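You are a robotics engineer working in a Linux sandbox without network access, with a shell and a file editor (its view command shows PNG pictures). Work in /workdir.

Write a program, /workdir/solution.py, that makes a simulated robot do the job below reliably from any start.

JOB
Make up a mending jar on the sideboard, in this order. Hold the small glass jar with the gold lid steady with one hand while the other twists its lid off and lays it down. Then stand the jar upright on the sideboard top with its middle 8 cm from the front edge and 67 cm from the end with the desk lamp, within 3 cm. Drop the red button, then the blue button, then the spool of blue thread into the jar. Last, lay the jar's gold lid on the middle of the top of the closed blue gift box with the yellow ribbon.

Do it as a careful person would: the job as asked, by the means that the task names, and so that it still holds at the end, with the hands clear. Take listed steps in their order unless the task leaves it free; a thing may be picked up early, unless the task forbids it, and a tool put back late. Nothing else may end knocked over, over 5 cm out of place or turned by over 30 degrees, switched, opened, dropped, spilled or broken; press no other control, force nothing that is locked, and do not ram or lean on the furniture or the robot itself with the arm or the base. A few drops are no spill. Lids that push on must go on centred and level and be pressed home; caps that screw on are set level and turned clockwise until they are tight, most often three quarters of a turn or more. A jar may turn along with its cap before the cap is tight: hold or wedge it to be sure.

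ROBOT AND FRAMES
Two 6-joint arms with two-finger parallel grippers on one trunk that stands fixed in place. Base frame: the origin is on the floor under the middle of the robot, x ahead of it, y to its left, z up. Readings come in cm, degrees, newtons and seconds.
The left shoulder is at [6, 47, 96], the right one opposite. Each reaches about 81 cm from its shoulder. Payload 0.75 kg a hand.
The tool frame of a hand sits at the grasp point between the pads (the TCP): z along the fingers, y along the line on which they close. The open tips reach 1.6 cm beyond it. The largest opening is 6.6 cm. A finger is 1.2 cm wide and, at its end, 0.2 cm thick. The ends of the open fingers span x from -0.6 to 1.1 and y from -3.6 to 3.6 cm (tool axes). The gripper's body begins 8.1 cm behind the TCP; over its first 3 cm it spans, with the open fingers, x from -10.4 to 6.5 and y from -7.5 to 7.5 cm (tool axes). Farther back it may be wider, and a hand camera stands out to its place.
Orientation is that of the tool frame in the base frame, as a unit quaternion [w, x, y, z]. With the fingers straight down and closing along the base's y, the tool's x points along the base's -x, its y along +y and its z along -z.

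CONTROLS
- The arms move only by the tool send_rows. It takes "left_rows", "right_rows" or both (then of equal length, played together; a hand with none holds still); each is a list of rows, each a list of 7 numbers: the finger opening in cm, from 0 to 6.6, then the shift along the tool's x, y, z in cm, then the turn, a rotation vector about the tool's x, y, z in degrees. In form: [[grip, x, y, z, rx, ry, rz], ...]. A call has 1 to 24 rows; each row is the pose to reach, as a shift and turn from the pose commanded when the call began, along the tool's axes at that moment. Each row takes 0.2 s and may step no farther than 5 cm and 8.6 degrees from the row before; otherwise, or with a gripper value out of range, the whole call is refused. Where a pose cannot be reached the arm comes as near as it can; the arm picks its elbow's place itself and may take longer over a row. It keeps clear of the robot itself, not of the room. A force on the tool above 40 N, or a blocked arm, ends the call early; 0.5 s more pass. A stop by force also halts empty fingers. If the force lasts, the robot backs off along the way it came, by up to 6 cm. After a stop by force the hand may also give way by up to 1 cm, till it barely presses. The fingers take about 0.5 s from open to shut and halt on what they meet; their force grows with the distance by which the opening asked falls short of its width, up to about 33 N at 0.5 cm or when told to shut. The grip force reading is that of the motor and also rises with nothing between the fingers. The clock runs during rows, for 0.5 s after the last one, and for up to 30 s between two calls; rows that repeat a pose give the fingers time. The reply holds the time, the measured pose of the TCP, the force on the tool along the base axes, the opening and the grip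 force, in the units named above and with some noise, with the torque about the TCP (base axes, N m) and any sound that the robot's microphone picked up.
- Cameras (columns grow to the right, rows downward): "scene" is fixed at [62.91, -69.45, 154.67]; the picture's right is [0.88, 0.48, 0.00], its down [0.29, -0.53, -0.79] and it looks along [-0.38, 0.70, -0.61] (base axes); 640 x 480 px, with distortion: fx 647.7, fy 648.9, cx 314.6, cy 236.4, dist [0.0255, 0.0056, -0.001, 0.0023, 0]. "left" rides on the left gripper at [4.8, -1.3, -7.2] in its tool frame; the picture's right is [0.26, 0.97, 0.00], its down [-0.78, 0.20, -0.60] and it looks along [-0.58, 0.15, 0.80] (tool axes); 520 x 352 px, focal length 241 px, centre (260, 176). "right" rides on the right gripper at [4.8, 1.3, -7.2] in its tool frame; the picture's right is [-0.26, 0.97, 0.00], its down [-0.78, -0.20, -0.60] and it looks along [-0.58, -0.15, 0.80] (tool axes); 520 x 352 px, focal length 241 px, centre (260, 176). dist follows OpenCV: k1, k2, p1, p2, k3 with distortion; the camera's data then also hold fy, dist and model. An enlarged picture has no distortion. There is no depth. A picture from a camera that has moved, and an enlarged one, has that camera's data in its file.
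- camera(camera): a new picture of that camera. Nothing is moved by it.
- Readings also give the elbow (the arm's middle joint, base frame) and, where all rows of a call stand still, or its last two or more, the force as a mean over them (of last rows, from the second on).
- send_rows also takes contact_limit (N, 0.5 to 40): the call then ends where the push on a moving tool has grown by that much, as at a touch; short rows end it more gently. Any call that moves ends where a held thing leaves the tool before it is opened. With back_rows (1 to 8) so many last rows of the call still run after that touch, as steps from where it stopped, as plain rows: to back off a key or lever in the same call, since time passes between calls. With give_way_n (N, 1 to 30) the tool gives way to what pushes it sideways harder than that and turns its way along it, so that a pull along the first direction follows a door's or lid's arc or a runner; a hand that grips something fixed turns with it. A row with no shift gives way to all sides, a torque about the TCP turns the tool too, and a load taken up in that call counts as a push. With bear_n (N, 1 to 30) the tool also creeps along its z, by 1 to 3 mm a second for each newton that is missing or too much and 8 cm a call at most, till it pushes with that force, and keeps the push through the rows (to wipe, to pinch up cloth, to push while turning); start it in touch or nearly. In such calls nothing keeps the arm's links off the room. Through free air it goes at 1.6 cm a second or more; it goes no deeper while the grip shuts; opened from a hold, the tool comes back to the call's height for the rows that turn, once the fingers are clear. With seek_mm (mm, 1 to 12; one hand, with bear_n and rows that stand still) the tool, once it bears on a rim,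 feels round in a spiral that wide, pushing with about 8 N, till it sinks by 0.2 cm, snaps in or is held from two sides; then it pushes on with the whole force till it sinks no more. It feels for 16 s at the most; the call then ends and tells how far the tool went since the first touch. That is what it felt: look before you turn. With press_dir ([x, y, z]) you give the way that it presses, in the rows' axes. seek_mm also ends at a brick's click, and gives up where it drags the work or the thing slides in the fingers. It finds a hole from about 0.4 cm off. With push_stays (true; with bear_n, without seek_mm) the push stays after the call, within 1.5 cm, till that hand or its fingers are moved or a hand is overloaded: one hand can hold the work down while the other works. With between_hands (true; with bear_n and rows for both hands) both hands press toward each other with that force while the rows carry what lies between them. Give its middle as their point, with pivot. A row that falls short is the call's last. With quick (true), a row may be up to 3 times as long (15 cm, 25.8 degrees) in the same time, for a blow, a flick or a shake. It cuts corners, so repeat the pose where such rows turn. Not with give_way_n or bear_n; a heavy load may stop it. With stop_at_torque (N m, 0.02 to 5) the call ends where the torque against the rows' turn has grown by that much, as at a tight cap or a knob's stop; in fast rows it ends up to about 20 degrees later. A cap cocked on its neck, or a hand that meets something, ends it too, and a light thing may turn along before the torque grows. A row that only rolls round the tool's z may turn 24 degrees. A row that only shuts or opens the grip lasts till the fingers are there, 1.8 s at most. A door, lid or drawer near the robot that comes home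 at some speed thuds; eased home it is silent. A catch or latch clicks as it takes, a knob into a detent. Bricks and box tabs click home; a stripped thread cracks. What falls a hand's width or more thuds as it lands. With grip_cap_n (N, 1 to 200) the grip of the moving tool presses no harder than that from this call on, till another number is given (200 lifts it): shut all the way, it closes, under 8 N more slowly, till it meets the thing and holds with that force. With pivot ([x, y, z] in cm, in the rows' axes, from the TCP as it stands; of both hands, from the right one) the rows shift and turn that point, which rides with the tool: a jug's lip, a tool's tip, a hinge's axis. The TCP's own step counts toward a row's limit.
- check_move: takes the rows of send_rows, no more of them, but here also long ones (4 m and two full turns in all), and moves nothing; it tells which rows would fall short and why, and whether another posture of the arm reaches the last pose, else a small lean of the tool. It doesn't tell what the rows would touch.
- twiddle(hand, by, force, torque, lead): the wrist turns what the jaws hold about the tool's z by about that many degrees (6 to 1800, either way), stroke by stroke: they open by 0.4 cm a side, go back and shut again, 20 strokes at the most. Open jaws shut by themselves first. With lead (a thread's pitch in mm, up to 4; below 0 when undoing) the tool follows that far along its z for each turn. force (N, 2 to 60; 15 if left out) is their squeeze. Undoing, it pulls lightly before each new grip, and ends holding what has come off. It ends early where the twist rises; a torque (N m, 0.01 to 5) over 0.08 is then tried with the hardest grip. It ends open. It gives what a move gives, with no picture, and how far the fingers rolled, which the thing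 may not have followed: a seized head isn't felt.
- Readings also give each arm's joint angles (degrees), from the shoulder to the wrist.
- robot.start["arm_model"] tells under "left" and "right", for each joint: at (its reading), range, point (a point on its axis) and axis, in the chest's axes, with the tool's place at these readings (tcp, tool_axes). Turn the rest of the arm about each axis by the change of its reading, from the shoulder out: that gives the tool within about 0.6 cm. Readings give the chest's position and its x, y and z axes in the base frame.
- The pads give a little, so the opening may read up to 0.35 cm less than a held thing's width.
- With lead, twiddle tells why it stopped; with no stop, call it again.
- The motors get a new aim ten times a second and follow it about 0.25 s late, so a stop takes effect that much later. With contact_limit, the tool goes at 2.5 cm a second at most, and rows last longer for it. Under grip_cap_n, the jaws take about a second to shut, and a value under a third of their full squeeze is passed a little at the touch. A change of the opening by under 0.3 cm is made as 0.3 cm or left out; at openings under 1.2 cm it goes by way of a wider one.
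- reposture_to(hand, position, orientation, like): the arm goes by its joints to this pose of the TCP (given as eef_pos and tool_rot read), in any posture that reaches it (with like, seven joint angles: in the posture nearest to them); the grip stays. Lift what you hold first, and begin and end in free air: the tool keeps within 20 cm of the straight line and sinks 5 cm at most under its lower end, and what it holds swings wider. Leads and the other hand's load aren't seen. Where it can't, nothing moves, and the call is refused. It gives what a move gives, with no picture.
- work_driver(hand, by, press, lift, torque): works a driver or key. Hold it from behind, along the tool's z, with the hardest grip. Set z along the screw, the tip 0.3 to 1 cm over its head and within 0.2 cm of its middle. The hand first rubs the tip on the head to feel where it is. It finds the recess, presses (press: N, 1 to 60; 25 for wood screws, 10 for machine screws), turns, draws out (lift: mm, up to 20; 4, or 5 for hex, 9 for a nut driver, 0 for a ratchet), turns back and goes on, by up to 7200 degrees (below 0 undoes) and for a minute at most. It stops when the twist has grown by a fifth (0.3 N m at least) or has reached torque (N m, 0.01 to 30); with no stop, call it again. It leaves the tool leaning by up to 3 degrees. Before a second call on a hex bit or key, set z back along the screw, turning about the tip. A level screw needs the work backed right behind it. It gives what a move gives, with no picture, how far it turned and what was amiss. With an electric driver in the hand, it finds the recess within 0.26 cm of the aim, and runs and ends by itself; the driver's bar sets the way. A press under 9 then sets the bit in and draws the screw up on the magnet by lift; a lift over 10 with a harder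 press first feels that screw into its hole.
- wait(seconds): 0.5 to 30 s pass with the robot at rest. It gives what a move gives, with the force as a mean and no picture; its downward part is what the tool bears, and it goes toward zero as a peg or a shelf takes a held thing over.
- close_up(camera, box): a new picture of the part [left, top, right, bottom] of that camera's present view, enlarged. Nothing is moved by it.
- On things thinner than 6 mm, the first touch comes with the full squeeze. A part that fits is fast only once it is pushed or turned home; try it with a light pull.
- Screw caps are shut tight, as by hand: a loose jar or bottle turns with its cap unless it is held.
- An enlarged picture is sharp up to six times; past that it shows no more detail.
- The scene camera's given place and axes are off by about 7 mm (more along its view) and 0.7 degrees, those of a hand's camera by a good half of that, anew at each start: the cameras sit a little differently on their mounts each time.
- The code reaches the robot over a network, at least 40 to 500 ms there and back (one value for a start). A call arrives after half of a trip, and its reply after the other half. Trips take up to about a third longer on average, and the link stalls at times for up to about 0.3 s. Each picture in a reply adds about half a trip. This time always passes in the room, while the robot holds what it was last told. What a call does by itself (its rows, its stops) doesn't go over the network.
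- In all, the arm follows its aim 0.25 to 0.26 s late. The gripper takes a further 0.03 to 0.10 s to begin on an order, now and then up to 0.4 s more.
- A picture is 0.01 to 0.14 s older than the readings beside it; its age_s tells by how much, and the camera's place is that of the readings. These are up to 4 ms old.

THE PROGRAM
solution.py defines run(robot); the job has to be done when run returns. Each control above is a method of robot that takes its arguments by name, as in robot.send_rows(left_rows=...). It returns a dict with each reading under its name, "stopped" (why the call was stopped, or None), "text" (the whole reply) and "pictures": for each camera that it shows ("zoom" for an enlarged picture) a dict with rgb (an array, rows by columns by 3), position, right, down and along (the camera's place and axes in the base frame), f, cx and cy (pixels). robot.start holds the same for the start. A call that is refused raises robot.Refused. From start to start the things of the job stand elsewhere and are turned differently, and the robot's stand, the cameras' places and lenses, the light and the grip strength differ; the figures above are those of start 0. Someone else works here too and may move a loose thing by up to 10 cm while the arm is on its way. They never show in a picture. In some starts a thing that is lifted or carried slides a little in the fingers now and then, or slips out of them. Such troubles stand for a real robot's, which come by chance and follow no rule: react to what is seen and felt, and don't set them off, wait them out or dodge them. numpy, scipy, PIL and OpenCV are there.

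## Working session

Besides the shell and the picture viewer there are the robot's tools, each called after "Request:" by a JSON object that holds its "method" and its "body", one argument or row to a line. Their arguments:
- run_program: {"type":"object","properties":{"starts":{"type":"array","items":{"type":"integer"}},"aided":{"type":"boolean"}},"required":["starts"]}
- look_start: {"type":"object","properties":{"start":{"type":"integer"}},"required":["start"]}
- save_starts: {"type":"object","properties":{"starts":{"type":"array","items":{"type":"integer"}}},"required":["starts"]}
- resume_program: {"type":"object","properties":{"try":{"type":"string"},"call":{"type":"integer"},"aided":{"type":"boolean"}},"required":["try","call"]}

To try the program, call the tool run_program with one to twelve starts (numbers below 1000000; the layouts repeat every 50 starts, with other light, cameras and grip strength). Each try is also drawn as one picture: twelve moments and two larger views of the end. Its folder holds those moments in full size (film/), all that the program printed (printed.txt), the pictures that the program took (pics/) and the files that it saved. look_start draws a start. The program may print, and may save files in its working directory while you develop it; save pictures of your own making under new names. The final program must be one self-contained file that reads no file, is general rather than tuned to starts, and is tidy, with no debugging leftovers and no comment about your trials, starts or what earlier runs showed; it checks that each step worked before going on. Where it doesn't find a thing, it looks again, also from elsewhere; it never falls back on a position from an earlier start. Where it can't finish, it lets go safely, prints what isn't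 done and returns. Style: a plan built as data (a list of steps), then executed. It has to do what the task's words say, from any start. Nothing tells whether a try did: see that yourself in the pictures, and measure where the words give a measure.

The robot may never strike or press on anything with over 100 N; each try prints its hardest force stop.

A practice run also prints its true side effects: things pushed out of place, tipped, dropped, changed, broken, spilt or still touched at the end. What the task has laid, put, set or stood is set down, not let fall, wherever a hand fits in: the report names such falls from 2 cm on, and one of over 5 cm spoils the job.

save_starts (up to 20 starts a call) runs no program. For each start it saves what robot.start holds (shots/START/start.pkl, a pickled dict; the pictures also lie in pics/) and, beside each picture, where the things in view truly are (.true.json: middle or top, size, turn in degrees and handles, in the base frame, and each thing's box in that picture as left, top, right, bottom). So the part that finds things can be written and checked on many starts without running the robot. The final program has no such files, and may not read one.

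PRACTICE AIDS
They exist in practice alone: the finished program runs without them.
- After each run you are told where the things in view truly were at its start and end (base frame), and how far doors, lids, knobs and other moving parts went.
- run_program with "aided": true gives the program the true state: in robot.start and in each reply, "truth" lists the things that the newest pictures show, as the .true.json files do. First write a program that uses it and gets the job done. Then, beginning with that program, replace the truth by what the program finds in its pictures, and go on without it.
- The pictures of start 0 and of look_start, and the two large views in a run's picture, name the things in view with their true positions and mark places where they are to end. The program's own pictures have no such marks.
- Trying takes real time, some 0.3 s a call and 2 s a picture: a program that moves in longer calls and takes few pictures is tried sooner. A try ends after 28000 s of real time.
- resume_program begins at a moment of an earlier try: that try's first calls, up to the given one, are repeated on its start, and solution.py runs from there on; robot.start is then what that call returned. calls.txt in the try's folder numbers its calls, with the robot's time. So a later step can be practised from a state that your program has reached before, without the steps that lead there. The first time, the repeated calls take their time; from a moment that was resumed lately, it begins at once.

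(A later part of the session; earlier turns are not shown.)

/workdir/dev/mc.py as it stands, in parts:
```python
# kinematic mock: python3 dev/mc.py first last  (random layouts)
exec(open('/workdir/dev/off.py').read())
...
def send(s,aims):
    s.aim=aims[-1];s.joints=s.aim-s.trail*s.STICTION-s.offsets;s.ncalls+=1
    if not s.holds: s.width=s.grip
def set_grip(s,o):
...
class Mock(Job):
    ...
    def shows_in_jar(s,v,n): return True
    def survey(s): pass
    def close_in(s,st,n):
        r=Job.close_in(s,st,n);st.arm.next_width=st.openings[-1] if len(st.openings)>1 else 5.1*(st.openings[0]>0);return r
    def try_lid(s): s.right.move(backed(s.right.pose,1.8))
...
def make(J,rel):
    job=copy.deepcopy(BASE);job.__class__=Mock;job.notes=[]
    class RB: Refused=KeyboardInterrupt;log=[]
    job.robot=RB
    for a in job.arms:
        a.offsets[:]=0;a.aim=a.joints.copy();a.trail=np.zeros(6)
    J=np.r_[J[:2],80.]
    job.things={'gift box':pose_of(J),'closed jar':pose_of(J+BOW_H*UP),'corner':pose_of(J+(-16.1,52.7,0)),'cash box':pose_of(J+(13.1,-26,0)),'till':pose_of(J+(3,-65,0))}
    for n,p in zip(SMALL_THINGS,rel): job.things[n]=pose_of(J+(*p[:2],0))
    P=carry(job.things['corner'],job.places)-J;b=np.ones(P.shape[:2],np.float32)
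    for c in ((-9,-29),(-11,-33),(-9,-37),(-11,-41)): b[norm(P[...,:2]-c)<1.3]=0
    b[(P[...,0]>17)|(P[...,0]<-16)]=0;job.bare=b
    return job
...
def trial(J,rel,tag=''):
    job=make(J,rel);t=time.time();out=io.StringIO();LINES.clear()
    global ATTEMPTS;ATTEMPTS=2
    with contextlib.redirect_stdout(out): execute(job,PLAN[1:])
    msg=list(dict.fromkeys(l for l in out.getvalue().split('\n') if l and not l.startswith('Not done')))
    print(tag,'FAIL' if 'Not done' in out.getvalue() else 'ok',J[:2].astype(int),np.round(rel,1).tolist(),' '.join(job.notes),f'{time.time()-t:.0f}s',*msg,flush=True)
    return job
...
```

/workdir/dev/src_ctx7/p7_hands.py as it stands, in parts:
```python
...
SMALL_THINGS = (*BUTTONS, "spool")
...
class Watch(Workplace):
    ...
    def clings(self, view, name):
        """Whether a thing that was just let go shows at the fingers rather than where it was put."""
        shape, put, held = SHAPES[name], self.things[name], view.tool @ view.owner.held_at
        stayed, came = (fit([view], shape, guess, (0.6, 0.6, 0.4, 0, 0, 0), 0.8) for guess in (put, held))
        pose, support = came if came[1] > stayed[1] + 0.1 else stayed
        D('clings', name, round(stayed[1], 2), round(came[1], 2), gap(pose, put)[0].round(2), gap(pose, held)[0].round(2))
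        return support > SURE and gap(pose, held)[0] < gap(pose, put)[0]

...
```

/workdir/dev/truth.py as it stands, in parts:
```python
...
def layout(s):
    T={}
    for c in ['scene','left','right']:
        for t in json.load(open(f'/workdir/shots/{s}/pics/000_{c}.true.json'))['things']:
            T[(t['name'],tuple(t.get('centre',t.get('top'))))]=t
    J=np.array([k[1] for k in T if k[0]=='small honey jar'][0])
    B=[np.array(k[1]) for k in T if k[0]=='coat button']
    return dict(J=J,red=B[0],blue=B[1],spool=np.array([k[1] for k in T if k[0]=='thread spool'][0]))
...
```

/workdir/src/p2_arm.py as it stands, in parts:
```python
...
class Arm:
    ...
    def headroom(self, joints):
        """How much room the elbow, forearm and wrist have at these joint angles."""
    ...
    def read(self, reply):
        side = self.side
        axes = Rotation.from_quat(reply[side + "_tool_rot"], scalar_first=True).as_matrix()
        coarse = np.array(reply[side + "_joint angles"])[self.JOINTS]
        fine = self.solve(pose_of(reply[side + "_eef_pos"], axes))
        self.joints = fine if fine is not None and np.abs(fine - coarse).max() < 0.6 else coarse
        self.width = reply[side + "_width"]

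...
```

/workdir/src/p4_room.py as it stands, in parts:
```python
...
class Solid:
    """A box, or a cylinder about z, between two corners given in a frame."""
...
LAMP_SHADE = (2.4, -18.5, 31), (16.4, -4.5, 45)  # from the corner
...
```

```bash
cd /workdir; python3 - <<'E'
s=open('dev/mc.py').read()
s=s.replace("    def survey(s): pass\n","    def survey(s): pass\n    def clings(s,v,n): return False\n")
s=s.replace("    for n,p in zip(SMALL_THINGS,rel)","    for a in job.arms: a.overhead=[Solid(job.things['corner'],*LAMP_SHADE,round=True)];a.least=9\n    for n,p in zip(SMALL_THINGS,rel)")
s=s.replace("s.ncalls+=1\n","s.ncalls+=1;s.least=min([s.least]+[s.headroom(a-s.trail*s.STICTION) for a in aims])\n")
s=s.replace("f'{time.time()-t:.0f}s'","f'H{job.left.least:.1f} {time.time()-t:.0f}s'")
open('dev/mc.py','w').write(s)
E
cat > dev/u11.py <<'E'
import sys;A=sys.argv[1:];sys.argv=sys.argv[:1]
exec(open('/workdir/dev/mc.py').read())
for s in map(int,A):
    L=layout(s);trial(L['J'],[(L[n]-L['J'])[:2] for n in('red','blue','spool')],s)
E
export OMP_NUM_THREADS=1 OPENBLAS_NUM_THREADS=1; (python3 dev/u11.py 13 9 23 25 0 & python3 dev/u11.py 14 22 19 11 1; wait)
```

```text
14 ok [45 13] [[10.0, -4.2], [-13.3, -27.2], [-9.0, -21.1]] clos:l1.8 jar:r1.2 DRAG:l0.5 DRAG:l0.5 DRAG:l1.5 DRAG:l1.6 red :l0.5 blue:r4.7 spoo:r2.3 lid:r1.8 lid:l1.8 H1.1 103s drop the red button into the jar: the left hand finds no free way
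22 ok [40 18] [[12.0, -8.4], [-4.7, -23.8], [-13.6, -27.3]] clos:l1.6 jar:r1.2 red :l0.9 blue:r1.9 spoo:l3.1 lid:r1.6 lid:l2.0 H9.0 28s
19 ok [50 13] [[-3.1, -25.3], [-0.5, -13.1], [-14.6, -12.3]] blue:r1.8 clos:l1.8 jar:r1.2 red :r1.7 blue:r3.9 spoo:l1.8 lid:r2.1 lid:l1.8 H3.1 35s
11 ok [45 13] [[-2.1, -25.1], [-11.4, -21.9], [-1.8, -32.1]] clos:l1.8 jar:r1.2 red :r1.6 blue:r3.9 spoo:r2.8 lid:r1.6 lid:l1.8 H2.7 28s
1 ok [45 13] [[-14.5, -11.8], [0.9, -12.4], [-2.4, -29.1]] blue:r1.5 clos:l1.8 jar:r1.2 red :r1.6 blue:l1.7 spoo:r3.3 lid:r1.6 lid:l1.8 H2.7 37sTraceback (most recent call last):
  File "/workdir/dev/u11.py", line 4, in <module>
    L=layout(s);trial(L['J'],[(L[n]-L['J'])[:2] for n in('red','blue','spool')],s)
                ~~~~~^^^^^^^^^^^^^^^^^^^^^^^^^^^^^^^^^^^^^^^^^^^^^^^^^^^^^^^^^^^^^
  File "<string>", line 54, in trial
  File "/workdir/src/p8_plan.py", line 332, in execute
    step(job, *arguments)
    ~~~~^^^^^^^^^^^^^^^^^
  File "/workdir/src/p8_plan.py", line 243, in drop_in_jar
    arm = self.release_over_jar(name)
  File "/workdir/src/p8_plan.py", line 253, in release_over_jar
    arm = self.fetch(name, goals)
  File "/workdir/src/p8_plan.py", line 89, in fetch
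    return self.pick(stance, name)
           ~~~~~~~~~^^^^^^^^^^^^^^
  File "<string>", line 25, in pick
AttributeError: 'NoneType' object has no attribute 'arm'
```

```bash
cd /workdir && ls && ls dev src 2>/dev/null && wc -l src/*.py dev/src/*.py 2>/dev/null
```

```text
__pycache__
dev
pics
runs
shots
solution.py
src
start0
dev:
_res.py
build.sh
cache
cal.py
camerr.py
cast.pkl
cols.py
d.sh
e1.py
e2.py
e3.py
e5.py
e6.py
e7.py
e8.py
e9.py
fitmodel.py
grasps.py
hook.py
lib0.py
m1.png
m2.png
m3.png
mc.py
mont.py
mv.py
off.py
plot.py
pnp.py
r.py
replay.py
restore.py
resume.sh
search.py
search2.py
src_ctx7
strip.py
sub.py
t1.py
t10.py
t11.py
t12.py
t13.py
t14.py
t15.py
t16.py
t17.py
t18.py
t19.py
t2.py
t20.py
t3.py
t4.py
t5.py
t6.py
t7.py
t8.py
t9.py
truth.py
u1.py
u10.py
u11.py
u2.py
u3.py
u4.py
u5.py
u6.py
u7.py
u8.py
u9.py
v2.py
wire.py
x1.py
x_a.py
x_blind.py
x_d.py
x_slip.py
x_stop.py

src:
p1_geometry.py
p2_arm.py
p3_vision.py
p4_room.py
p5_survey.py
p6_job.py
p7_hands.py
p8_plan.py
  166 src/p1_geometry.py
  287 src/p2_arm.py
  329 src/p3_vision.py
  102 src/p4_room.py
  124 src/p5_survey.py
  198 src/p6_job.py
  460 src/p7_hands.py
  344 src/p8_plan.py
 2010 total
```

```bash
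cd /workdir && cat src/p1_geometry.py src/p2_arm.py
```

```text
"""Make up a mending jar on the sideboard.

The robot first surveys the sideboard and, from the same pictures, works out how far its joint
readings and cameras are off. It then executes PLAN step by step. Every grasp is aimed with the
hand's own camera, and every step is checked before the next one begins.

Lengths are in cm and angles in degrees. A pose is a 4 x 4 matrix in the base frame.
"""
from contextlib import suppress
from dataclasses import dataclass, replace
from functools import cached_property
from itertools import chain, islice, product, takewhile

import cv2
import numpy as np
from scipy.optimize import least_squares
from scipy.spatial.transform import Rotation

# Sizes of the furniture and of the things of the job.
TOP_Z, TOP_DEPTH = 80.0, 42.0
BUTTON_R, BUTTON_H = 1.36, 0.5
SPOOL_R, SPOOL_H = 1.37, 4.3
LID_R, LID_H = 2.57, 1.6
JAR_R, JAR_H, CLOSED_JAR_H = 2.8, 6.4, 6.7
COLLAR_R, COLLAR_Z = 2.55, 4.6  # the gold ring round the jar's neck
GIFT_HALF, GIFT_H, BOW_H = 6.95, 9.9, 12.3
CASH_H = 8.2
PLATE_Z = 83.5  # the top of the plate that the robot stands on

# The gripper, in tool axes: where its fingers end, and the middle and half width of their ends.
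OPEN = 6.6
TIP_Z, TIP_X, TIP_HALF = 1.55, 0.3, 0.52

UP = np.array([0.0, 0.0, 1.0])


class Trouble(Exception):
    """A step has not worked."""


class Bump(Trouble):
    """A hand has met something on its way."""


# ---------------------------------------------------------------- geometry

def turn(vector):
    """The rotation matrix of a rotation vector."""
    return cv2.Rodrigues(np.radians(np.asarray(vector, float)))[0]


def turn_of(matrix):
    """The rotation vector of a rotation matrix."""
    return Rotation.from_matrix(matrix[:3, :3]).as_rotvec(degrees=True)


def about_y(angle):
    return turn([0, angle, 0])


def about_z(angle):
    return turn([0, 0, angle])


def pose_of(position=(0, 0, 0), axes=np.eye(3)):
    pose = np.eye(4)
    pose[:3, :3], pose[:3, 3] = axes, position
    return pose


def inverse(pose):
    return pose_of(-pose[:3, :3].T @ pose[:3, 3], pose[:3, :3].T)


def carry(pose, points):
    """Points given in a pose's frame, in the outer frame."""
    return np.asarray(points, float) @ pose[:3, :3].T + pose[:3, 3]


def shifted(pose, shift):
    return pose_of(pose[:3, 3] + shift, pose[:3, :3])


def backed(pose, distance):
    """A tool pose drawn back along its fingers."""
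    return shifted(pose, -distance * pose[:3, 2])


def gap(one, other):
    """The distance and the angle between two poses."""
    cosine = (np.trace(one[:3, :3].T @ other[:3, :3]) - 1) / 2
    return norm(one[:3, 3] - other[:3, 3]), np.degrees(np.arccos(np.clip(cosine, -1, 1)))


def pointing(heading, lean, roll=0):
    """Tool axes with the fingers leaning from straight down toward a heading."""
    return about_z(heading) @ about_y(180 - lean) @ about_z(roll)


def norm(vectors):
    return np.linalg.norm(vectors, axis=-1)


def ramp(values, middle, width):
    """A soft step from 0 to 1."""
    return np.clip((values - middle) / width + 0.5, 0, 1)


def ring(radius, z, count=36):
    angles = np.arange(count) * 2 * np.pi / count
    return np.c_[radius * np.cos(angles), radius * np.sin(angles), np.full(count, float(z))]


def disc(radius, low, high, bevel=0.06):
    """The corners of a cylinder with bevelled edges."""
    return np.concatenate([ring(radius - bevel, low), ring(radius, low + bevel),
                           ring(radius, high - bevel), ring(radius - bevel, high)])


def block(low, high, bevel=0.0):
    """The corners of a box with bevelled edges."""
    corners = np.array([[(low, high)[i >> k & 1][k] for k in range(3)] for i in range(8)], float)
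    inward = bevel * np.sign(corners.mean(0) - corners)
    return np.concatenate([corners + inward * (1 - axis) for axis in np.eye(3)])


def grid(xs, ys, z):
    x, y = np.meshgrid(xs, ys, indexing="ij")
    return np.stack([x, y, np.full_like(x, z, dtype=float)], -1)


def nudge(six):
    """The pose of a small shift and turn."""
    return pose_of(six[:3], turn(six[3:]))


def moved(pose, six, frame=None):
    """A pose shifted and turned in place along the base axes, or else within a frame."""
    if frame is not None:
        return frame @ nudge(six) @ inverse(frame) @ pose
    return pose_of(pose[:3, 3] + six[:3], turn(six[3:]) @ pose[:3, :3])


def spun(pose, angle):
    """A pose turned about its own z."""
    return pose @ pose_of(axes=about_z(angle))


def adjust(unknowns, misfits, tolerance):
    """Change arrays in place so that the misfits are least; those far over `tolerance` count little.

    `unknowns` pairs each array with how far its values are likely to be from zero.
    """
    spreads = np.concatenate([np.broadcast_to(spread, len(array)) for array, spread in unknowns])
    values = np.concatenate([array for array, _ in unknowns])
    ends = np.cumsum([len(array) for array, _ in unknowns])[:-1]
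    free = spreads > 0

    def weighed(x):
        values[free] = (x - 10) * spreads[free]
        for (array, _), part in zip(unknowns, np.split(values, ends)):
            array[:] = part
        off = misfits() / tolerance
        return np.r_[tolerance * np.sign(off) * np.sqrt(np.log1p(off**2)), x - 10]

    weighed(least_squares(weighed, values[free] / spreads[free] + 10, ftol=1e-3, max_nfev=15).x)

# ---------------------------------------------------------------- the arms


def finger(opening, side, margin=0.0):
    """The corners of one finger, in tool axes."""
    sections = [(1.53 + margin, -0.14, 0.81, -0.02, 0.29), (-2.5, -1.53, 1.69, 0.36, 1.88),
                (-4.8, -2.4, 2.3, 0.55, 2.75), (-7.6, -2.0, 2.0, 0.55, 2.6)]
    return np.array([(x, side * (opening / 2 + y), z) for z, left, right, inner, outer in sections
                     for x in (left - margin, right + margin) for y in (inner - margin, outer + margin)])


class Arm:
    """One arm: its kinematics, the errors of its readings, and its motions.

    Poses given to and by an arm are true ones, that is, corrected for `offsets`.
    """

    JOINTS = [0, 1, 3, 4, 5, 6]
    STICTION = np.array([0.1, 0.95, 0.35, 0.08, 0.17, 0.08])  # how far each joint trails its aim
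    GIRTH = 5.8  # how far the motors stand out from the links' middles

    def __init__(self, robot, side, on_slip):
        self.robot, self.side = robot, side
        self.on_slip = on_slip  # is told which thing has left the fingers, and where
        self.other = None  # the other arm
        model = robot.start["arm_model"][side]
        chest = np.array(robot.start["chest position"])
        points = np.array(model["point"]) + chest
        tool = pose_of(model["tcp"] + chest, np.array(model["tool_axes"]).T)
        self.shoulder, elbow, wrist = points[1], points[3], points[5]
        self.links = norm(np.diff([self.shoulder, elbow, wrist, tool[:3, 3]], axis=0))
        self.sign = np.sign(model["axis"][0][2])
        self.limits = np.array(model["range"])[self.JOINTS].T
        self.limits[0, 4] = 8  # a straight wrist cannot be steered, so it always bends one way
        self.crook = np.degrees(np.arcsin(6.0 / self.links[0]))  # the upper arm is cranked
        self.tool_to_camera = inverse(tool) @ camera_pose(robot.start["pictures"][side])
        self.offsets = np.zeros(6)  # true joint angles less their readings
        self.mount = np.zeros(6)  # shift and turn of the camera from its stated place
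        self.errors = [(self.offsets, (1.2, 0.6, 0.6, 3, 3, 3)),
                       (self.mount, (0.35, 0.35, 0.6, 0.35, 0.35, 0.35))]  # and their usual sizes
        self.gains = np.ones(3)  # for the camera's red, green and blue
        self.grip = OPEN
        self.holds, self.held_at = None, np.eye(4)  # the name of a held thing, its pose in tool axes
        self.held_width = 0.0
        self.overhead = []  # solids that hang as high as the links
        self.bumps = []  # poses at which the hand has met something unforeseen
        self.read(robot.start)
        self.aim, self.trail = self.joints.copy(), np.zeros(6)

    def forward(self, joints):
        waist, shoulder, elbow, roll, bend, twist = joints
        base = about_z(self.sign * waist)
        forearm = base @ about_y(shoulder + elbow)
        axes = forearm @ about_z(self.sign * roll) @ about_y(bend) @ about_z(self.sign * twist)
        along = np.array([(base @ about_y(shoulder + self.crook))[:, 2], forearm[:, 2], axes[:, 2]])
        return pose_of(self.shoulder + self.links @ along, axes)

    def stretch(self, poses):
        """How far the wrist is from the shoulder at these tool poses."""
        return norm(poses[..., :3, 3] - self.links[2] * poses[..., :3, 2] - self.shoulder)

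    def solve(self, pose):
        """The joint angles for a pose, or None if it is too far or too near."""
        upper, fore, hand = self.links
        wrist = pose[:3, 3] - hand * pose[:3, 2] - self.shoulder
        span = norm(wrist)
        if not 12 < span < upper + fore:
            return None
        waist = np.degrees(np.arctan2(wrist[1], wrist[0]))
        slope = np.degrees(np.arccos(wrist[2] / span))
        first = slope - np.degrees(np.arccos((upper**2 + span**2 - fore**2) / (2 * upper * span)))
        second = slope + np.degrees(np.arccos((fore**2 + span**2 - upper**2) / (2 * fore * span)))
        rest = (about_z(waist) @ about_y(second)).T @ pose[:3, :3]
        bend = np.degrees(np.arccos(np.clip(rest[2, 2], -1, 1)))
        roll = np.degrees(np.arctan2(rest[1, 2], rest[0, 2]))
        twist = np.degrees(np.arctan2(rest[2, 1], -rest[2, 0]))
        return np.array([self.sign * waist, first - self.crook, second - first + self.crook,
                         self.sign * roll, bend, self.sign * twist])

    def posture(self, pose, spare=(4, 3, 4, 8, 8, 8)):
        """The joint angles for a pose, or None unless each is within its limits with that to spare."""
        joints = self.solve(pose)
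        if joints is None or np.any((joints < self.limits[0] + spare) | (joints > self.limits[1] - spare)):
            return None
        return joints

    def strain(self, pose, near=None):
        """How awkward a pose is for the arm, and how far for its wrist from the joint angles `near`."""
        stretch = self.stretch(pose)
        joints = self.posture(pose) if stretch < 58.8 else None
        if joints is None or (headroom := self.headroom(joints)) < 0:
            return np.inf
        roll, bend, twist = np.abs(joints[3:])
        swing = 0 if near is None else np.abs(joints - near)[3:].sum()
        return (0.1 * max(stretch - 54, 0) + 0.002 * (roll + twist + swing) + 0.02 * max(30 - bend, 0)
                + 0.3 * max(1.5 - headroom, 0) + 0.2 * max(15 - self.from_bumps(pose), 0))

    def headroom(self, joints):
        """How much room the elbow, forearm and wrist have at these joint angles."""
        waist, shoulder, elbow = joints[:3]
        slopes = np.radians([shoulder, shoulder + self.crook, shoulder + elbow])
        knee, upper, fore = np.c_[np.sin(slopes), np.zeros(3), np.cos(slopes)] @ about_z(self.sign * waist).T
        points = np.vstack([self.links[0] * knee, self.links[0] * upper + np.arange(0, 35, 3)[:, None] * fore])
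        return min((solid.distance(self.shoulder + points).min() for solid in self.overhead),
                   default=np.inf) - self.GIRTH

    def from_bumps(self, pose):
        """How far a pose is, by shift and turn, from where the hand has met something."""
        return min((np.dot(gap(pose, bump), (1, 0.2)) for bump in self.bumps), default=np.inf)

    def covers(self, place):
        """Whether a place on the top is near enough to work at."""
        return norm(place - self.shoulder) < 72

    def drawn_in(self, pose, stretch=56.0):
        """A pose brought toward the shoulder, at its height, till it is in easy reach."""
        while self.stretch(pose) > stretch:
            pose = shifted(pose, 0.01 * (self.shoulder - pose[:3, 3]) * [1, 1, 0])
        return pose

    def heading_to(self, point):
        return np.degrees(np.arctan2(*(point - self.shoulder)[1::-1]))

    def read(self, reply):
        side = self.side
        axes = Rotation.from_quat(reply[side + "_tool_rot"], scalar_first=True).as_matrix()
        coarse = np.array(reply[side + "_joint angles"])[self.JOINTS]
        fine = self.solve(pose_of(reply[side + "_eef_pos"], axes))
        self.joints = fine if fine is not None and np.abs(fine - coarse).max() < 0.6 else coarse
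        self.width = reply[side + "_width"]

    @property
    def true_joints(self):
        return self.joints + self.offsets

    @property
    def pose(self):
        return self.forward(self.true_joints)

    @property
    def camera(self):
        """The pose of the hand's camera, in tool axes."""
        return self.tool_to_camera @ nudge(self.mount)

    def follow(self, path):
        """Go through these true joint angles, one a row, leading each joint by what it trails."""
        at = self.true_joints
        sag = self.aim - at - self.trail * self.STICTION
        aims = [self.aim]
        for joints in path:
            self.trail = np.clip(self.trail + (joints - at) / 0.05, -1, 1)
            last, aim, at = aims[-1], joints + sag + self.trail * self.STICTION, joints
            distance, angle = gap(self.forward(last), self.forward(aim))
            elbow_pace = max(0.1 * (last[2] - 28), 1.5)  # haste in a stretched arm reads as a force
            parts = int(max(distance / 4.5, angle / 8.0, abs(aim - last)[2] / elbow_pace)) + 1
            aims += [last + (aim - last) * k / parts for k in range(1, parts + 1)]
        try:
            for first in range(1, len(aims), 24):
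                self.send(aims[first:first + 24])
        except Bump:
            self.back_off(aims)
            raise

    def back_off(self, aims):
        """Note where the hand has met something, and go a little way back along these aims."""
        self.bumps.append(self.pose)
        reached = np.argmin(norm(np.array(aims) - self.joints))
        with suppress(Bump, self.robot.Refused):
            self.send(aims[max(reached - 3, 0):reached + 1][::-1])

    def send(self, aims):
        """Send a row for each of these aims of the joints; a stop on the way is a Trouble."""
        origin = inverse(self.forward(self.aim))
        steps = [origin @ self.forward(aim) for aim in aims]
        rows = [[float(v) for v in (self.grip, *step[:3, 3], *turn_of(step))] for step in steps]
        reply = self.robot.send_rows(**{self.side + "_rows": rows})
        self.read(reply)
        self.other.read(reply)
        self.aim = aims[-1]
        behind, _ = gap(self.forward(self.aim), self.forward(self.joints))
        short = "out of reach" in reply["text"] or behind > 5
        if short or "commanded pose is now" in reply["text"]:
            self.aim, self.trail = self.joints.copy(), np.zeros(6)
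        self.check_load()
        self.other.check_load()
        if reply["stopped"]:
            raise Bump(f"the {self.side} hand was stopped on its way")
        if short:
            raise Trouble(f"the {self.side} hand has fallen short")

    def check_load(self):
        """Tell from the fingers' opening whether the held thing has slid or slipped out."""
        if not self.holds or abs(self.width - self.held_width) < 0.35:
            return
        name = self.holds
        self.read(self.robot.wait(seconds=1.0))
        if self.width > self.held_width / 2:
            self.held_width = self.width
            raise Trouble(f"the {name} has slid in the fingers")
        self.holds = None
        self.on_slip(name, (self.pose @ self.held_at)[:3, 3])
        raise Trouble(f"the {name} has slipped out of the fingers")

    def line(self, start, target, step):
        """The joint angles along a straight way from joint angles `start` to a pose, or None."""
        origin = self.forward(start)
        distance, angle = gap(origin, target)
        swing = turn_of(inverse(origin) @ target)
        count = int(max(distance / step, angle / (2.5 * step))) + 1
        path = [start]
        for share in np.arange(1, count + 1) / count:
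            position = origin[:3, 3] + share * (target - origin)[:3, 3]
            joints = self.posture(pose_of(position, origin[:3, :3] @ turn(share * swing)), 1)
            if joints is None or np.abs(joints - path[-1]).max() > 30:
                return None
            path.append(joints)
        return path[1:]

    def arc(self, start, end, step=3.0):
        """The joint angles along an even turn of all joints, eased in and out."""
        samples = [self.forward(start + share * (end - start)) for share in np.linspace(0, 1, 9)]
        distance, angle = np.sum([gap(*pair) for pair in zip(samples, samples[1:])], axis=0)
        count = int(1.35 * max(distance / step, angle / (2.2 * step))) + 2
        shares = np.arange(1, count + 1) / count
        shares = 0.4 * shares + 0.6 * (1 - np.cos(np.pi * shares)) / 2
        return [start + share * (end - start) for share in shares]

    def move(self, target, step=1.5):
        """Go straight to a pose, `step` cm a row."""
        path = self.line(self.true_joints, target, step)
        if path is None:
            raise Trouble(f"the {self.side} hand cannot reach where it has to go")
        self.follow(path)

    def settle(self, target, step=1.5, within=0.12):
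        """Go straight to a pose and take out what friction and sag leave."""
        for attempt in range(6):
            distance, angle = gap(self.pose, target)
            if distance < within and angle < 1:
                break
            keep_axes = attempt > 0 and angle < 1
            self.move(pose_of(target[:3, 3], self.pose[:3, :3]) if keep_axes else target, step)
            D('   settle', attempt, self.pose[:3, 3] - target[:3, 3], gap(self.pose, target)[1].round(1))

    def touch_down(self, target):
        """Lower the hand onto a pose, on till it feels what lies under it, and ease the push."""
        self.settle(shifted(target, 0.5 * UP), 0.7)
        for depth in (0.35, 0.75, 1.15):
            below = shifted(target, -depth * UP)
            self.move(below, 0.3)
            D('   touch', depth, self.pose[:3, 3] - target[:3, 3])
            if self.pose[2, 3] > below[2, 3] + 0.25:
                self.send([self.aim + 0.7 * (self.true_joints - self.solve(below))])
                return

    def roll(self, angle, rise):
        """Turn the hand about its fingers, drawing it back by `rise` meanwhile."""
        start, shares = self.pose, np.linspace(0, 1, int(abs(angle) / 7) + 2)[1:]
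        path = [self.posture(spun(backed(start, share * rise), share * angle), 1) for share in shares]
        self.follow(list(takewhile(lambda joints: joints is not None, path)))

    def wipe(self, shift, press=1.0):
        """Press on what the hand touches and shift it; ends early if the hand slides off and sinks."""
        start, shares = self.pose, np.linspace(0, 1, int(norm(shift) / 0.5) + 2)[1:]
        down = -press * UP
        ways = [0.3 * down, 0.6 * down, down] + [down + share * shift for share in shares]
        path = [joints for way in ways if (joints := self.posture(shifted(start, way), 1)) is not None]
        for first in range(0, len(path), 8):
            self.follow(path[first:first + 8])
            D('wiped', self.pose[:3, 3] - start[:3, 3], shift)
            if self.pose[2, 3] < start[2, 3] - 0.3:
                break
        self.move(shifted(self.pose, (press + 0.3) * UP), 0.6)

        """Open or shut the fingers where the hand is; returns the opening that they reach."""
        self.grip = float(np.clip(opening, 0, OPEN))
        self.send([self.aim] * 2)
        return self.width

    def rest(self):
        reply = self.robot.wait(seconds=0.5)
        self.read(reply)
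        self.other.read(reply)
        self.check_load()
```

```bash
cd /workdir && cat src/p6_job.py src/p4_room.py
```

```text
# ---------------------------------------------------------------- what the robot knows and can do

class Workplace:
    """The robot, and what it has seen of the sideboard."""

    def __init__(self, robot):
        self.robot = robot
        self.left, self.right = Arm(robot, "left", self.lose), Arm(robot, "right", self.lose)
        self.left.other, self.right.other = self.right, self.left
        self.scene = FixedCamera()
        self.things = {}  # by name, the pose of the middle of its foot
        self.astray = {}  # by name, where a thing was when it got lost
        self.places = self.bare = None  # the map of the top

    @property
    def arms(self):
        return self.left, self.right

    def lose(self, name, place):
        self.things.pop(name, None)
        self.astray[name] = place

    def look(self, owner):
        name = "scene" if owner is self.scene else owner.side
        if owner is not self.scene:
            owner.rest()
        return View(self.robot.camera(camera=name)["pictures"][name], owner)

    def standing(self, but=None):
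        """The solids of all that stands about, but for one thing."""
        if "corner" not in self.things:
            return [ROBOT_PLATE, Solid(np.eye(4), (22, -90, 0), (90, 90, TOP_Z + 22))]
        return [ROBOT_PLATE] + [solid for name, pose in self.things.items() if name != but
                                for solid in solids_of(name, pose)]

    def ways(self, arm, target):
        """Ways to a pose, as lists of joint angles, from the most direct to the highest."""
        start, end = arm.true_joints, arm.posture(target)
        if end is None:
            return

        def across(first, last):
            pose = arm.forward(last)
            straight = arm.line(first, pose, 2.0)
            if straight and np.abs(np.diff([first] + straight + [last], axis=0)).max() < 9:
                if gap(arm.forward(first), pose)[0] < 40:
                    yield straight
            yield arm.arc(first, last)

        yield from across(start, end)
        low = min(arm.pose[2, 3], target[2, 3])
        detours = product((0, 6, 12), (0, 9, 18), (0, 1.5, 3, 5, 8, 12, 17, 23, 30))
        for back, short, rise in sorted(detours, key=sum)[1:]:
            high = [arm.drawn_in(shifted(pose, UP * max(min(low + rise, 118) - pose[2, 3], 0)), 57.5)
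                    for pose in (backed(arm.pose, back), backed(target, short))]
            up, down = arm.line(start, high[0], 2.0), arm.line(end, high[1], 2.0)
            if up and down:
                yield from (up + way + down[-2::-1] + [end] for way in across(up[-1], down[-1]))

    def room_along(self, arm, poses):
        """How much room the arm, the hand and its load have at each of these poses."""
        points = np.concatenate([hand_points(arm, max(arm.width, arm.grip))]
                                + [solid.skin(1.8) for solid in load_solids(arm, np.eye(4))])
        solids = self.standing() + hand_solids(arm.other) + load_solids(arm.other, arm.other.pose)
        lowest = np.min([carry(pose, points)[:, 2] for pose in poses], axis=1)
        headroom = [arm.headroom(arm.solve(pose)) for pose in poses]
        return np.min([clearance(poses, points, solids), lowest - TOP_Z, headroom], axis=0)

    def lift(self, arm, start):
        """Raise a hand a little from a pose: straight up, unless there is more room on a slant."""
        ways = np.concatenate([[2 * UP], *(ring(aside, 2, 12) for aside in (0.7, 1.6, 3, 4.5))])
        ways = np.array([way for way in ways if arm.posture(shifted(start, way), 2) is not None] or [0 * UP])
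        shares = np.array([0.25, 0.5, 0.75, 1])
        rooms = self.room_along(arm, [shifted(start, share * way) for way in ways for share in shares])
        lack = np.maximum(1.5 * shares - rooms.reshape(-1, len(shares)), 0)
        best = np.argmin(np.sum(lack**2, axis=1) + 0.03 * norm(ways))
        D('lift', ways[best], lack[best])
        arm.settle(shifted(start, ways[best]), 0.7, within=0.5)

    def travel(self, arm, target):
        """Take a hand through free air to a pose."""
        options = []
        for way in self.ways(arm, target):
            poses = [arm.pose] + [arm.forward(joints) for joints in way]
            room = self.room_along(arm, poses)
            along = np.r_[0, np.cumsum([np.dot(gap(*pair), (1, 0.2)) for pair in zip(poses, poses[1:])])]
            wanted = np.minimum(room[0] + 0.1 * along, room[-1] + 0.1 * (along[-1] - along))
            spare = np.min(room - np.minimum(wanted, 1.8 if arm.holds else 2.5))
            apart = [min(arm.from_bumps(pose), 6) for pose in poses]
            spare -= 0.4 * (min(apart[0], apart[-1]) - min(apart))
            options.append((spare, way, room.min() - min(room[0], room[-1], 0.8)))
            if spare > -0.3:
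                break
        spare, way, worst = max(options, key=lambda option: option[0], default=(0, None, -1))
        D('travel', arm.side, target[:3, 3], len(options), round(spare, 1), round(worst, 1), way and way[-1].round())
        if worst < -0.3:
            self.lift(arm, arm.pose)
            raise Trouble(f"the {arm.side} hand finds no free way")
        arm.follow(way)

    def park(self, arm):
        heading = 55 * arm.sign
        home = pose_of(arm.shoulder + about_z(heading) @ [18, 0, 18], pointing(heading, 0))
        if gap(arm.pose, home)[0] > 4:
            self.travel(arm, home)

    def view_of(self, arm, spot, swing, lean, roll, height=SURVEY_HEIGHT):
        """Take a hand's camera to where it sees a spot clear of the fingers, and look."""
        axes = pointing(arm.heading_to(spot) + swing, lean, roll)
        camera = pose_of(axes=axes) @ arm.camera
        sight = camera[:3, :3] @ [0, -0.33, 1]
        position = spot + sight * (height + camera[2, 3] - spot[2]) / sight[2] - camera[:3, 3]
        self.travel(arm, arm.drawn_in(pose_of(position, axes)))
        return self.look(arm)

    def hiders(self, name):
        """The corners of things that could be taken for this one, or are held before it."""
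        alike = ("gift box", "spool") if name == "blue button" else ()
        poses = {other: self.things[other] for other in alike if other in self.things}
        for arm in self.arms:
            if arm.holds not in (None, name):
                poses[arm.holds] = arm.pose @ arm.held_at
        return [carry(pose, np.concatenate(SHAPES[other].parts)) for other, pose in poses.items()]

    def map_known_things(self):
        """Count the top as bare under what is known, so that the map shows only unknown things."""
        places = carry(self.things["corner"], self.places + 0.2 * UP)
        for name in set(self.things) - {"corner"}:
            self.bare[solids_of(name, self.things[name])[0].distance(places) < 1] = 1

    def look_round(self):
        """Pictures of the sideboard from many sides, and about where the gift box stands."""
        views = [View(self.robot.start["pictures"][name], owner)
                 for name, owner in (("left", self.left), ("right", self.right), ("scene", self.scene))]
        for arm in self.arms:
            out = (arm.pose[:3, 3] - arm.shoulder) * [1, 1, 0]
            arm.move(shifted(arm.pose, out * (16 / norm(out) - 1) + UP), 3)
            self.park(arm)
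        views.append(self.look(self.scene))
        balance(views[2:])
        ahead = np.array([45.0, 0.0, TOP_Z])
        place, score = search(views[2:], SHAPES["gift box"], ahead, 45)
        middle = place if score > 0.5 else ahead
        for arm in self.arms:
            for spot, *posture in SURVEY[arm.side]:
                views.append(self.view_of(arm, middle + (*spot, 0), *posture))
            balance([view for view in views if view.owner is arm])
            self.park(arm)
        return views, middle

    def find_things(self, views, middle):
        """Find the things of the job, and from them how far the arms and cameras are off."""
        finger_misfits = [find_mount([view for view in views if view.owner is arm]) for arm in self.arms]
        landmarks = {}
        for name, height in LANDMARKS.items():
            for some in ([view for view in views if not view.on_hand], views):
                place, score = search(some, SHAPES[name], np.r_[middle[:2], height], 45)
                if score > 0.6:
                    landmarks[name] = pose_of(place)
                    break
        if "gift box" not in landmarks:
            raise Trouble("the gift box is nowhere to be seen")
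        self.things, self.astray = roughly_calibrate(views, landmarks), {}
        for name in (*LANDMARKS, "blue button"):
            level = np.r_[middle[:2], LANDMARKS.get(name, TOP_Z)]
            place, score = search(views, SHAPES[name], level, 45, self.hiders(name))
            D(name, place, round(score, 1))
            if score > 1.2:
                self.things[name] = pose_of(place)
            elif name != "gift box":
                self.lose(name, middle)
        self.things = finely_calibrate(views, self.things, finger_misfits)
        D('calib', self.left.offsets, self.left.mount, self.right.offsets, self.right.mount)

    def map_top(self, views):
        """Find the top's corner, which parts of the top are bare, and the big things on it."""
        corner, clear = find_corner(views, self.things["gift box"][:3, 3])
        if clear < 0.1:
            raise Trouble("the sideboard's edges are not to be seen")
        hiders = [carry(pose, block(solid.low, solid.high))
                  for name, pose in self.things.items() for solid in solids_of(name, pose)]
        self.things["corner"] = corner
        for arm in self.arms:
            arm.overhead = [Solid(corner, *LAMP_SHADE, round=True)]
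        self.places, self.bare = bare_map(views, corner, hiders)
        self.map_known_things()
        for name, size, sides in (("cash box", (16.2, 24.2), (-1, 1)), ("till", (33, 34), (1,))):
            place, score = find_footprint(self.places, self.bare, *size, sides)
            D(name, score)
            if score > 0.25:
                self.things[name] = corner @ pose_of(place)
                self.map_known_things()
        if "cash box" in self.things:
            self.things["cash box"], _ = fit(views, SHAPES["cash box"], self.things["cash box"],
                                             (1, 1, 0, 0, 0, 2), 1.5)
        D({name: (pose[:3, 3], turn_of(pose)[2].round(1)) for name, pose in self.things.items()}, clear)


# ---------------------------------------------------------------- keeping clear

@dataclass
class Solid:
    """A box, or a cylinder about z, between two corners given in a frame."""
    frame: np.ndarray
    low: tuple
    high: tuple
    round: bool = False

    def distance(self, points):
        low, high = np.array(self.low), np.array(self.high)
        local = np.abs(carry(inverse(self.frame), points) - (low + high) / 2)
        half = (high - low) / 2
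        if self.round:
            beyond = np.stack([norm(local[..., :2]) - half[0], local[..., 2] - half[2]], axis=-1)
        else:
            beyond = local - half
        return norm(np.maximum(beyond, 0)) + np.minimum(beyond.max(-1), 0)

    def skin(self, spacing):
        """Points spread over its faces."""
        if self.round:
            heights = np.linspace(self.low[2], self.high[2], int(self.high[2] / spacing) + 2)
            return carry(self.frame, np.concatenate([ring(self.high[0], z, 12) for z in heights]))
        axes = [np.linspace(a, b, int((b - a) / spacing) + 2) for a, b in zip(self.low, self.high)]
        points = np.stack(np.meshgrid(*axes), axis=-1).reshape(-1, 3)
        return carry(self.frame, points[np.any((points == self.low) | (points == self.high), axis=1)])


CYLINDERS = {"red button": (BUTTON_R, BUTTON_H), "blue button": (BUTTON_R, BUTTON_H),
             "spool": (SPOOL_R, SPOOL_H), "lid": (LID_R, LID_H), "jar": (JAR_R, JAR_H),
             "closed jar": (JAR_R, CLOSED_JAR_H)}
BOW = (-0.8, -4.7, GIFT_H), (0.8, 4.7, BOW_H)
BOXES = {
    "gift box": [((-6.55, -6.55, 0), (6.55, 6.55, 7.1)), BOW,
                 ((-GIFT_HALF, -GIFT_HALF, 7.1), (GIFT_HALF, GIFT_HALF, GIFT_H))],
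    "cash box": [((-8.2, -12.2, 0), (8.2, 12.2, 8.2)), ((-0.8, -5.5, 8.2), (0.8, 5.5, 9.4)),
                 ((-12.0, -0.3, 2.6), (-8.2, 0.3, 4.7)), ((-8.9, -3.2, 5.4), (-8.2, 3.2, 6.8))],
    "till": [((-16.5, -17, 0), (16.5, 17, 15)), ((-2, -17, 15), (16.5, 17, 21))],
    "corner": [((0, -22, 0), (42, 0, 50)), ((42, -140, -80), (60, 0, 100))],  # lamp and wall
}
LAMP_SHADE = (2.4, -18.5, 31), (16.4, -4.5, 45)  # from the corner
ROBOT_PLATE = Solid(np.eye(4), (-30, -65, 70), (20, 65, PLATE_Z))


def solids_of(name, pose):
    if name in CYLINDERS:
        radius, height = CYLINDERS[name]
        return [Solid(pose, (-radius, -radius, 0), (radius, radius, height), round=True)]
    return [Solid(pose, low, high) for low, high in BOXES[name]]


def body_solids(arm, pose):
    """A gripper's rail, wrist and two cameras."""
    return [Solid(pose, (-2.7, -7.5, -10.7), (2.2, 7.5, -8.1)),
            Solid(pose, (-2.5, -2.5, -23), (2.5, 2.5, -10.7)),
            Solid(pose @ arm.tool_to_camera, (-0.8, -0.8, -1.6), (0.8, 0.8, 0)),
            Solid(pose @ pose_of((-8.45, 0, -10.5), about_y(25)), (-2.3, -2.5, -2.6), (2.3, 2.5, 0))]


def finger_slices(opening):
    """The corners of cuts through both fingers, from the tips back."""
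    slices = []
    for side in (-1, 1):
        sections = finger(opening, side).reshape(-1, 4, 3)
        slices.append([one + share * (other - one) for one, other in zip(sections, sections[1:])
                       for share in (0, 0.2, 0.45, 0.7)])
    return np.array(slices)


def hand_solids(arm):
    """A hand where it is now."""
    cuts = finger_slices(arm.width)
    pieces = [side[k:k + 3].reshape(-1, 3) for side in cuts for k in range(0, len(side) - 1, 2)]
    return body_solids(arm, arm.pose) + [Solid(arm.pose, each.min(0), each.max(0)) for each in pieces]


def load_solids(arm, pose):
    """What a hand at a pose holds."""
    return solids_of(arm.holds, pose @ arm.held_at) if arm.holds else []


def hand_points(arm, *openings):
    """Points spread over a hand with its fingers at these openings, in tool axes."""
    cuts = np.concatenate([finger_slices(opening) for opening in openings])
    return np.concatenate([cuts.reshape(-1, 3), cuts[:, :, 1::2].mean(2).reshape(-1, 3)]
                          + [solid.skin(1.8) for solid in body_solids(arm, np.eye(4))])


def clearance(poses, points, solids):
    """For each tool pose, how far the points stay from the solids, and the hand from the top."""
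    poses = np.array(poses)
    placed = points @ poses[:, :3, :3].transpose(0, 2, 1) + poses[:, None, :3, 3]
    least = np.minimum(placed[:, points[:, 2] < -3.5, 2].min(1) - TOP_Z, 5.0)
    for solid in solids:
        near = solid.distance(poses[:, :3, 3] - 9 * poses[:, :3, 2]) < 21
        if near.any():
            least[near] = np.minimum(least[near], solid.distance(placed[near]).min(1))
    return least
```

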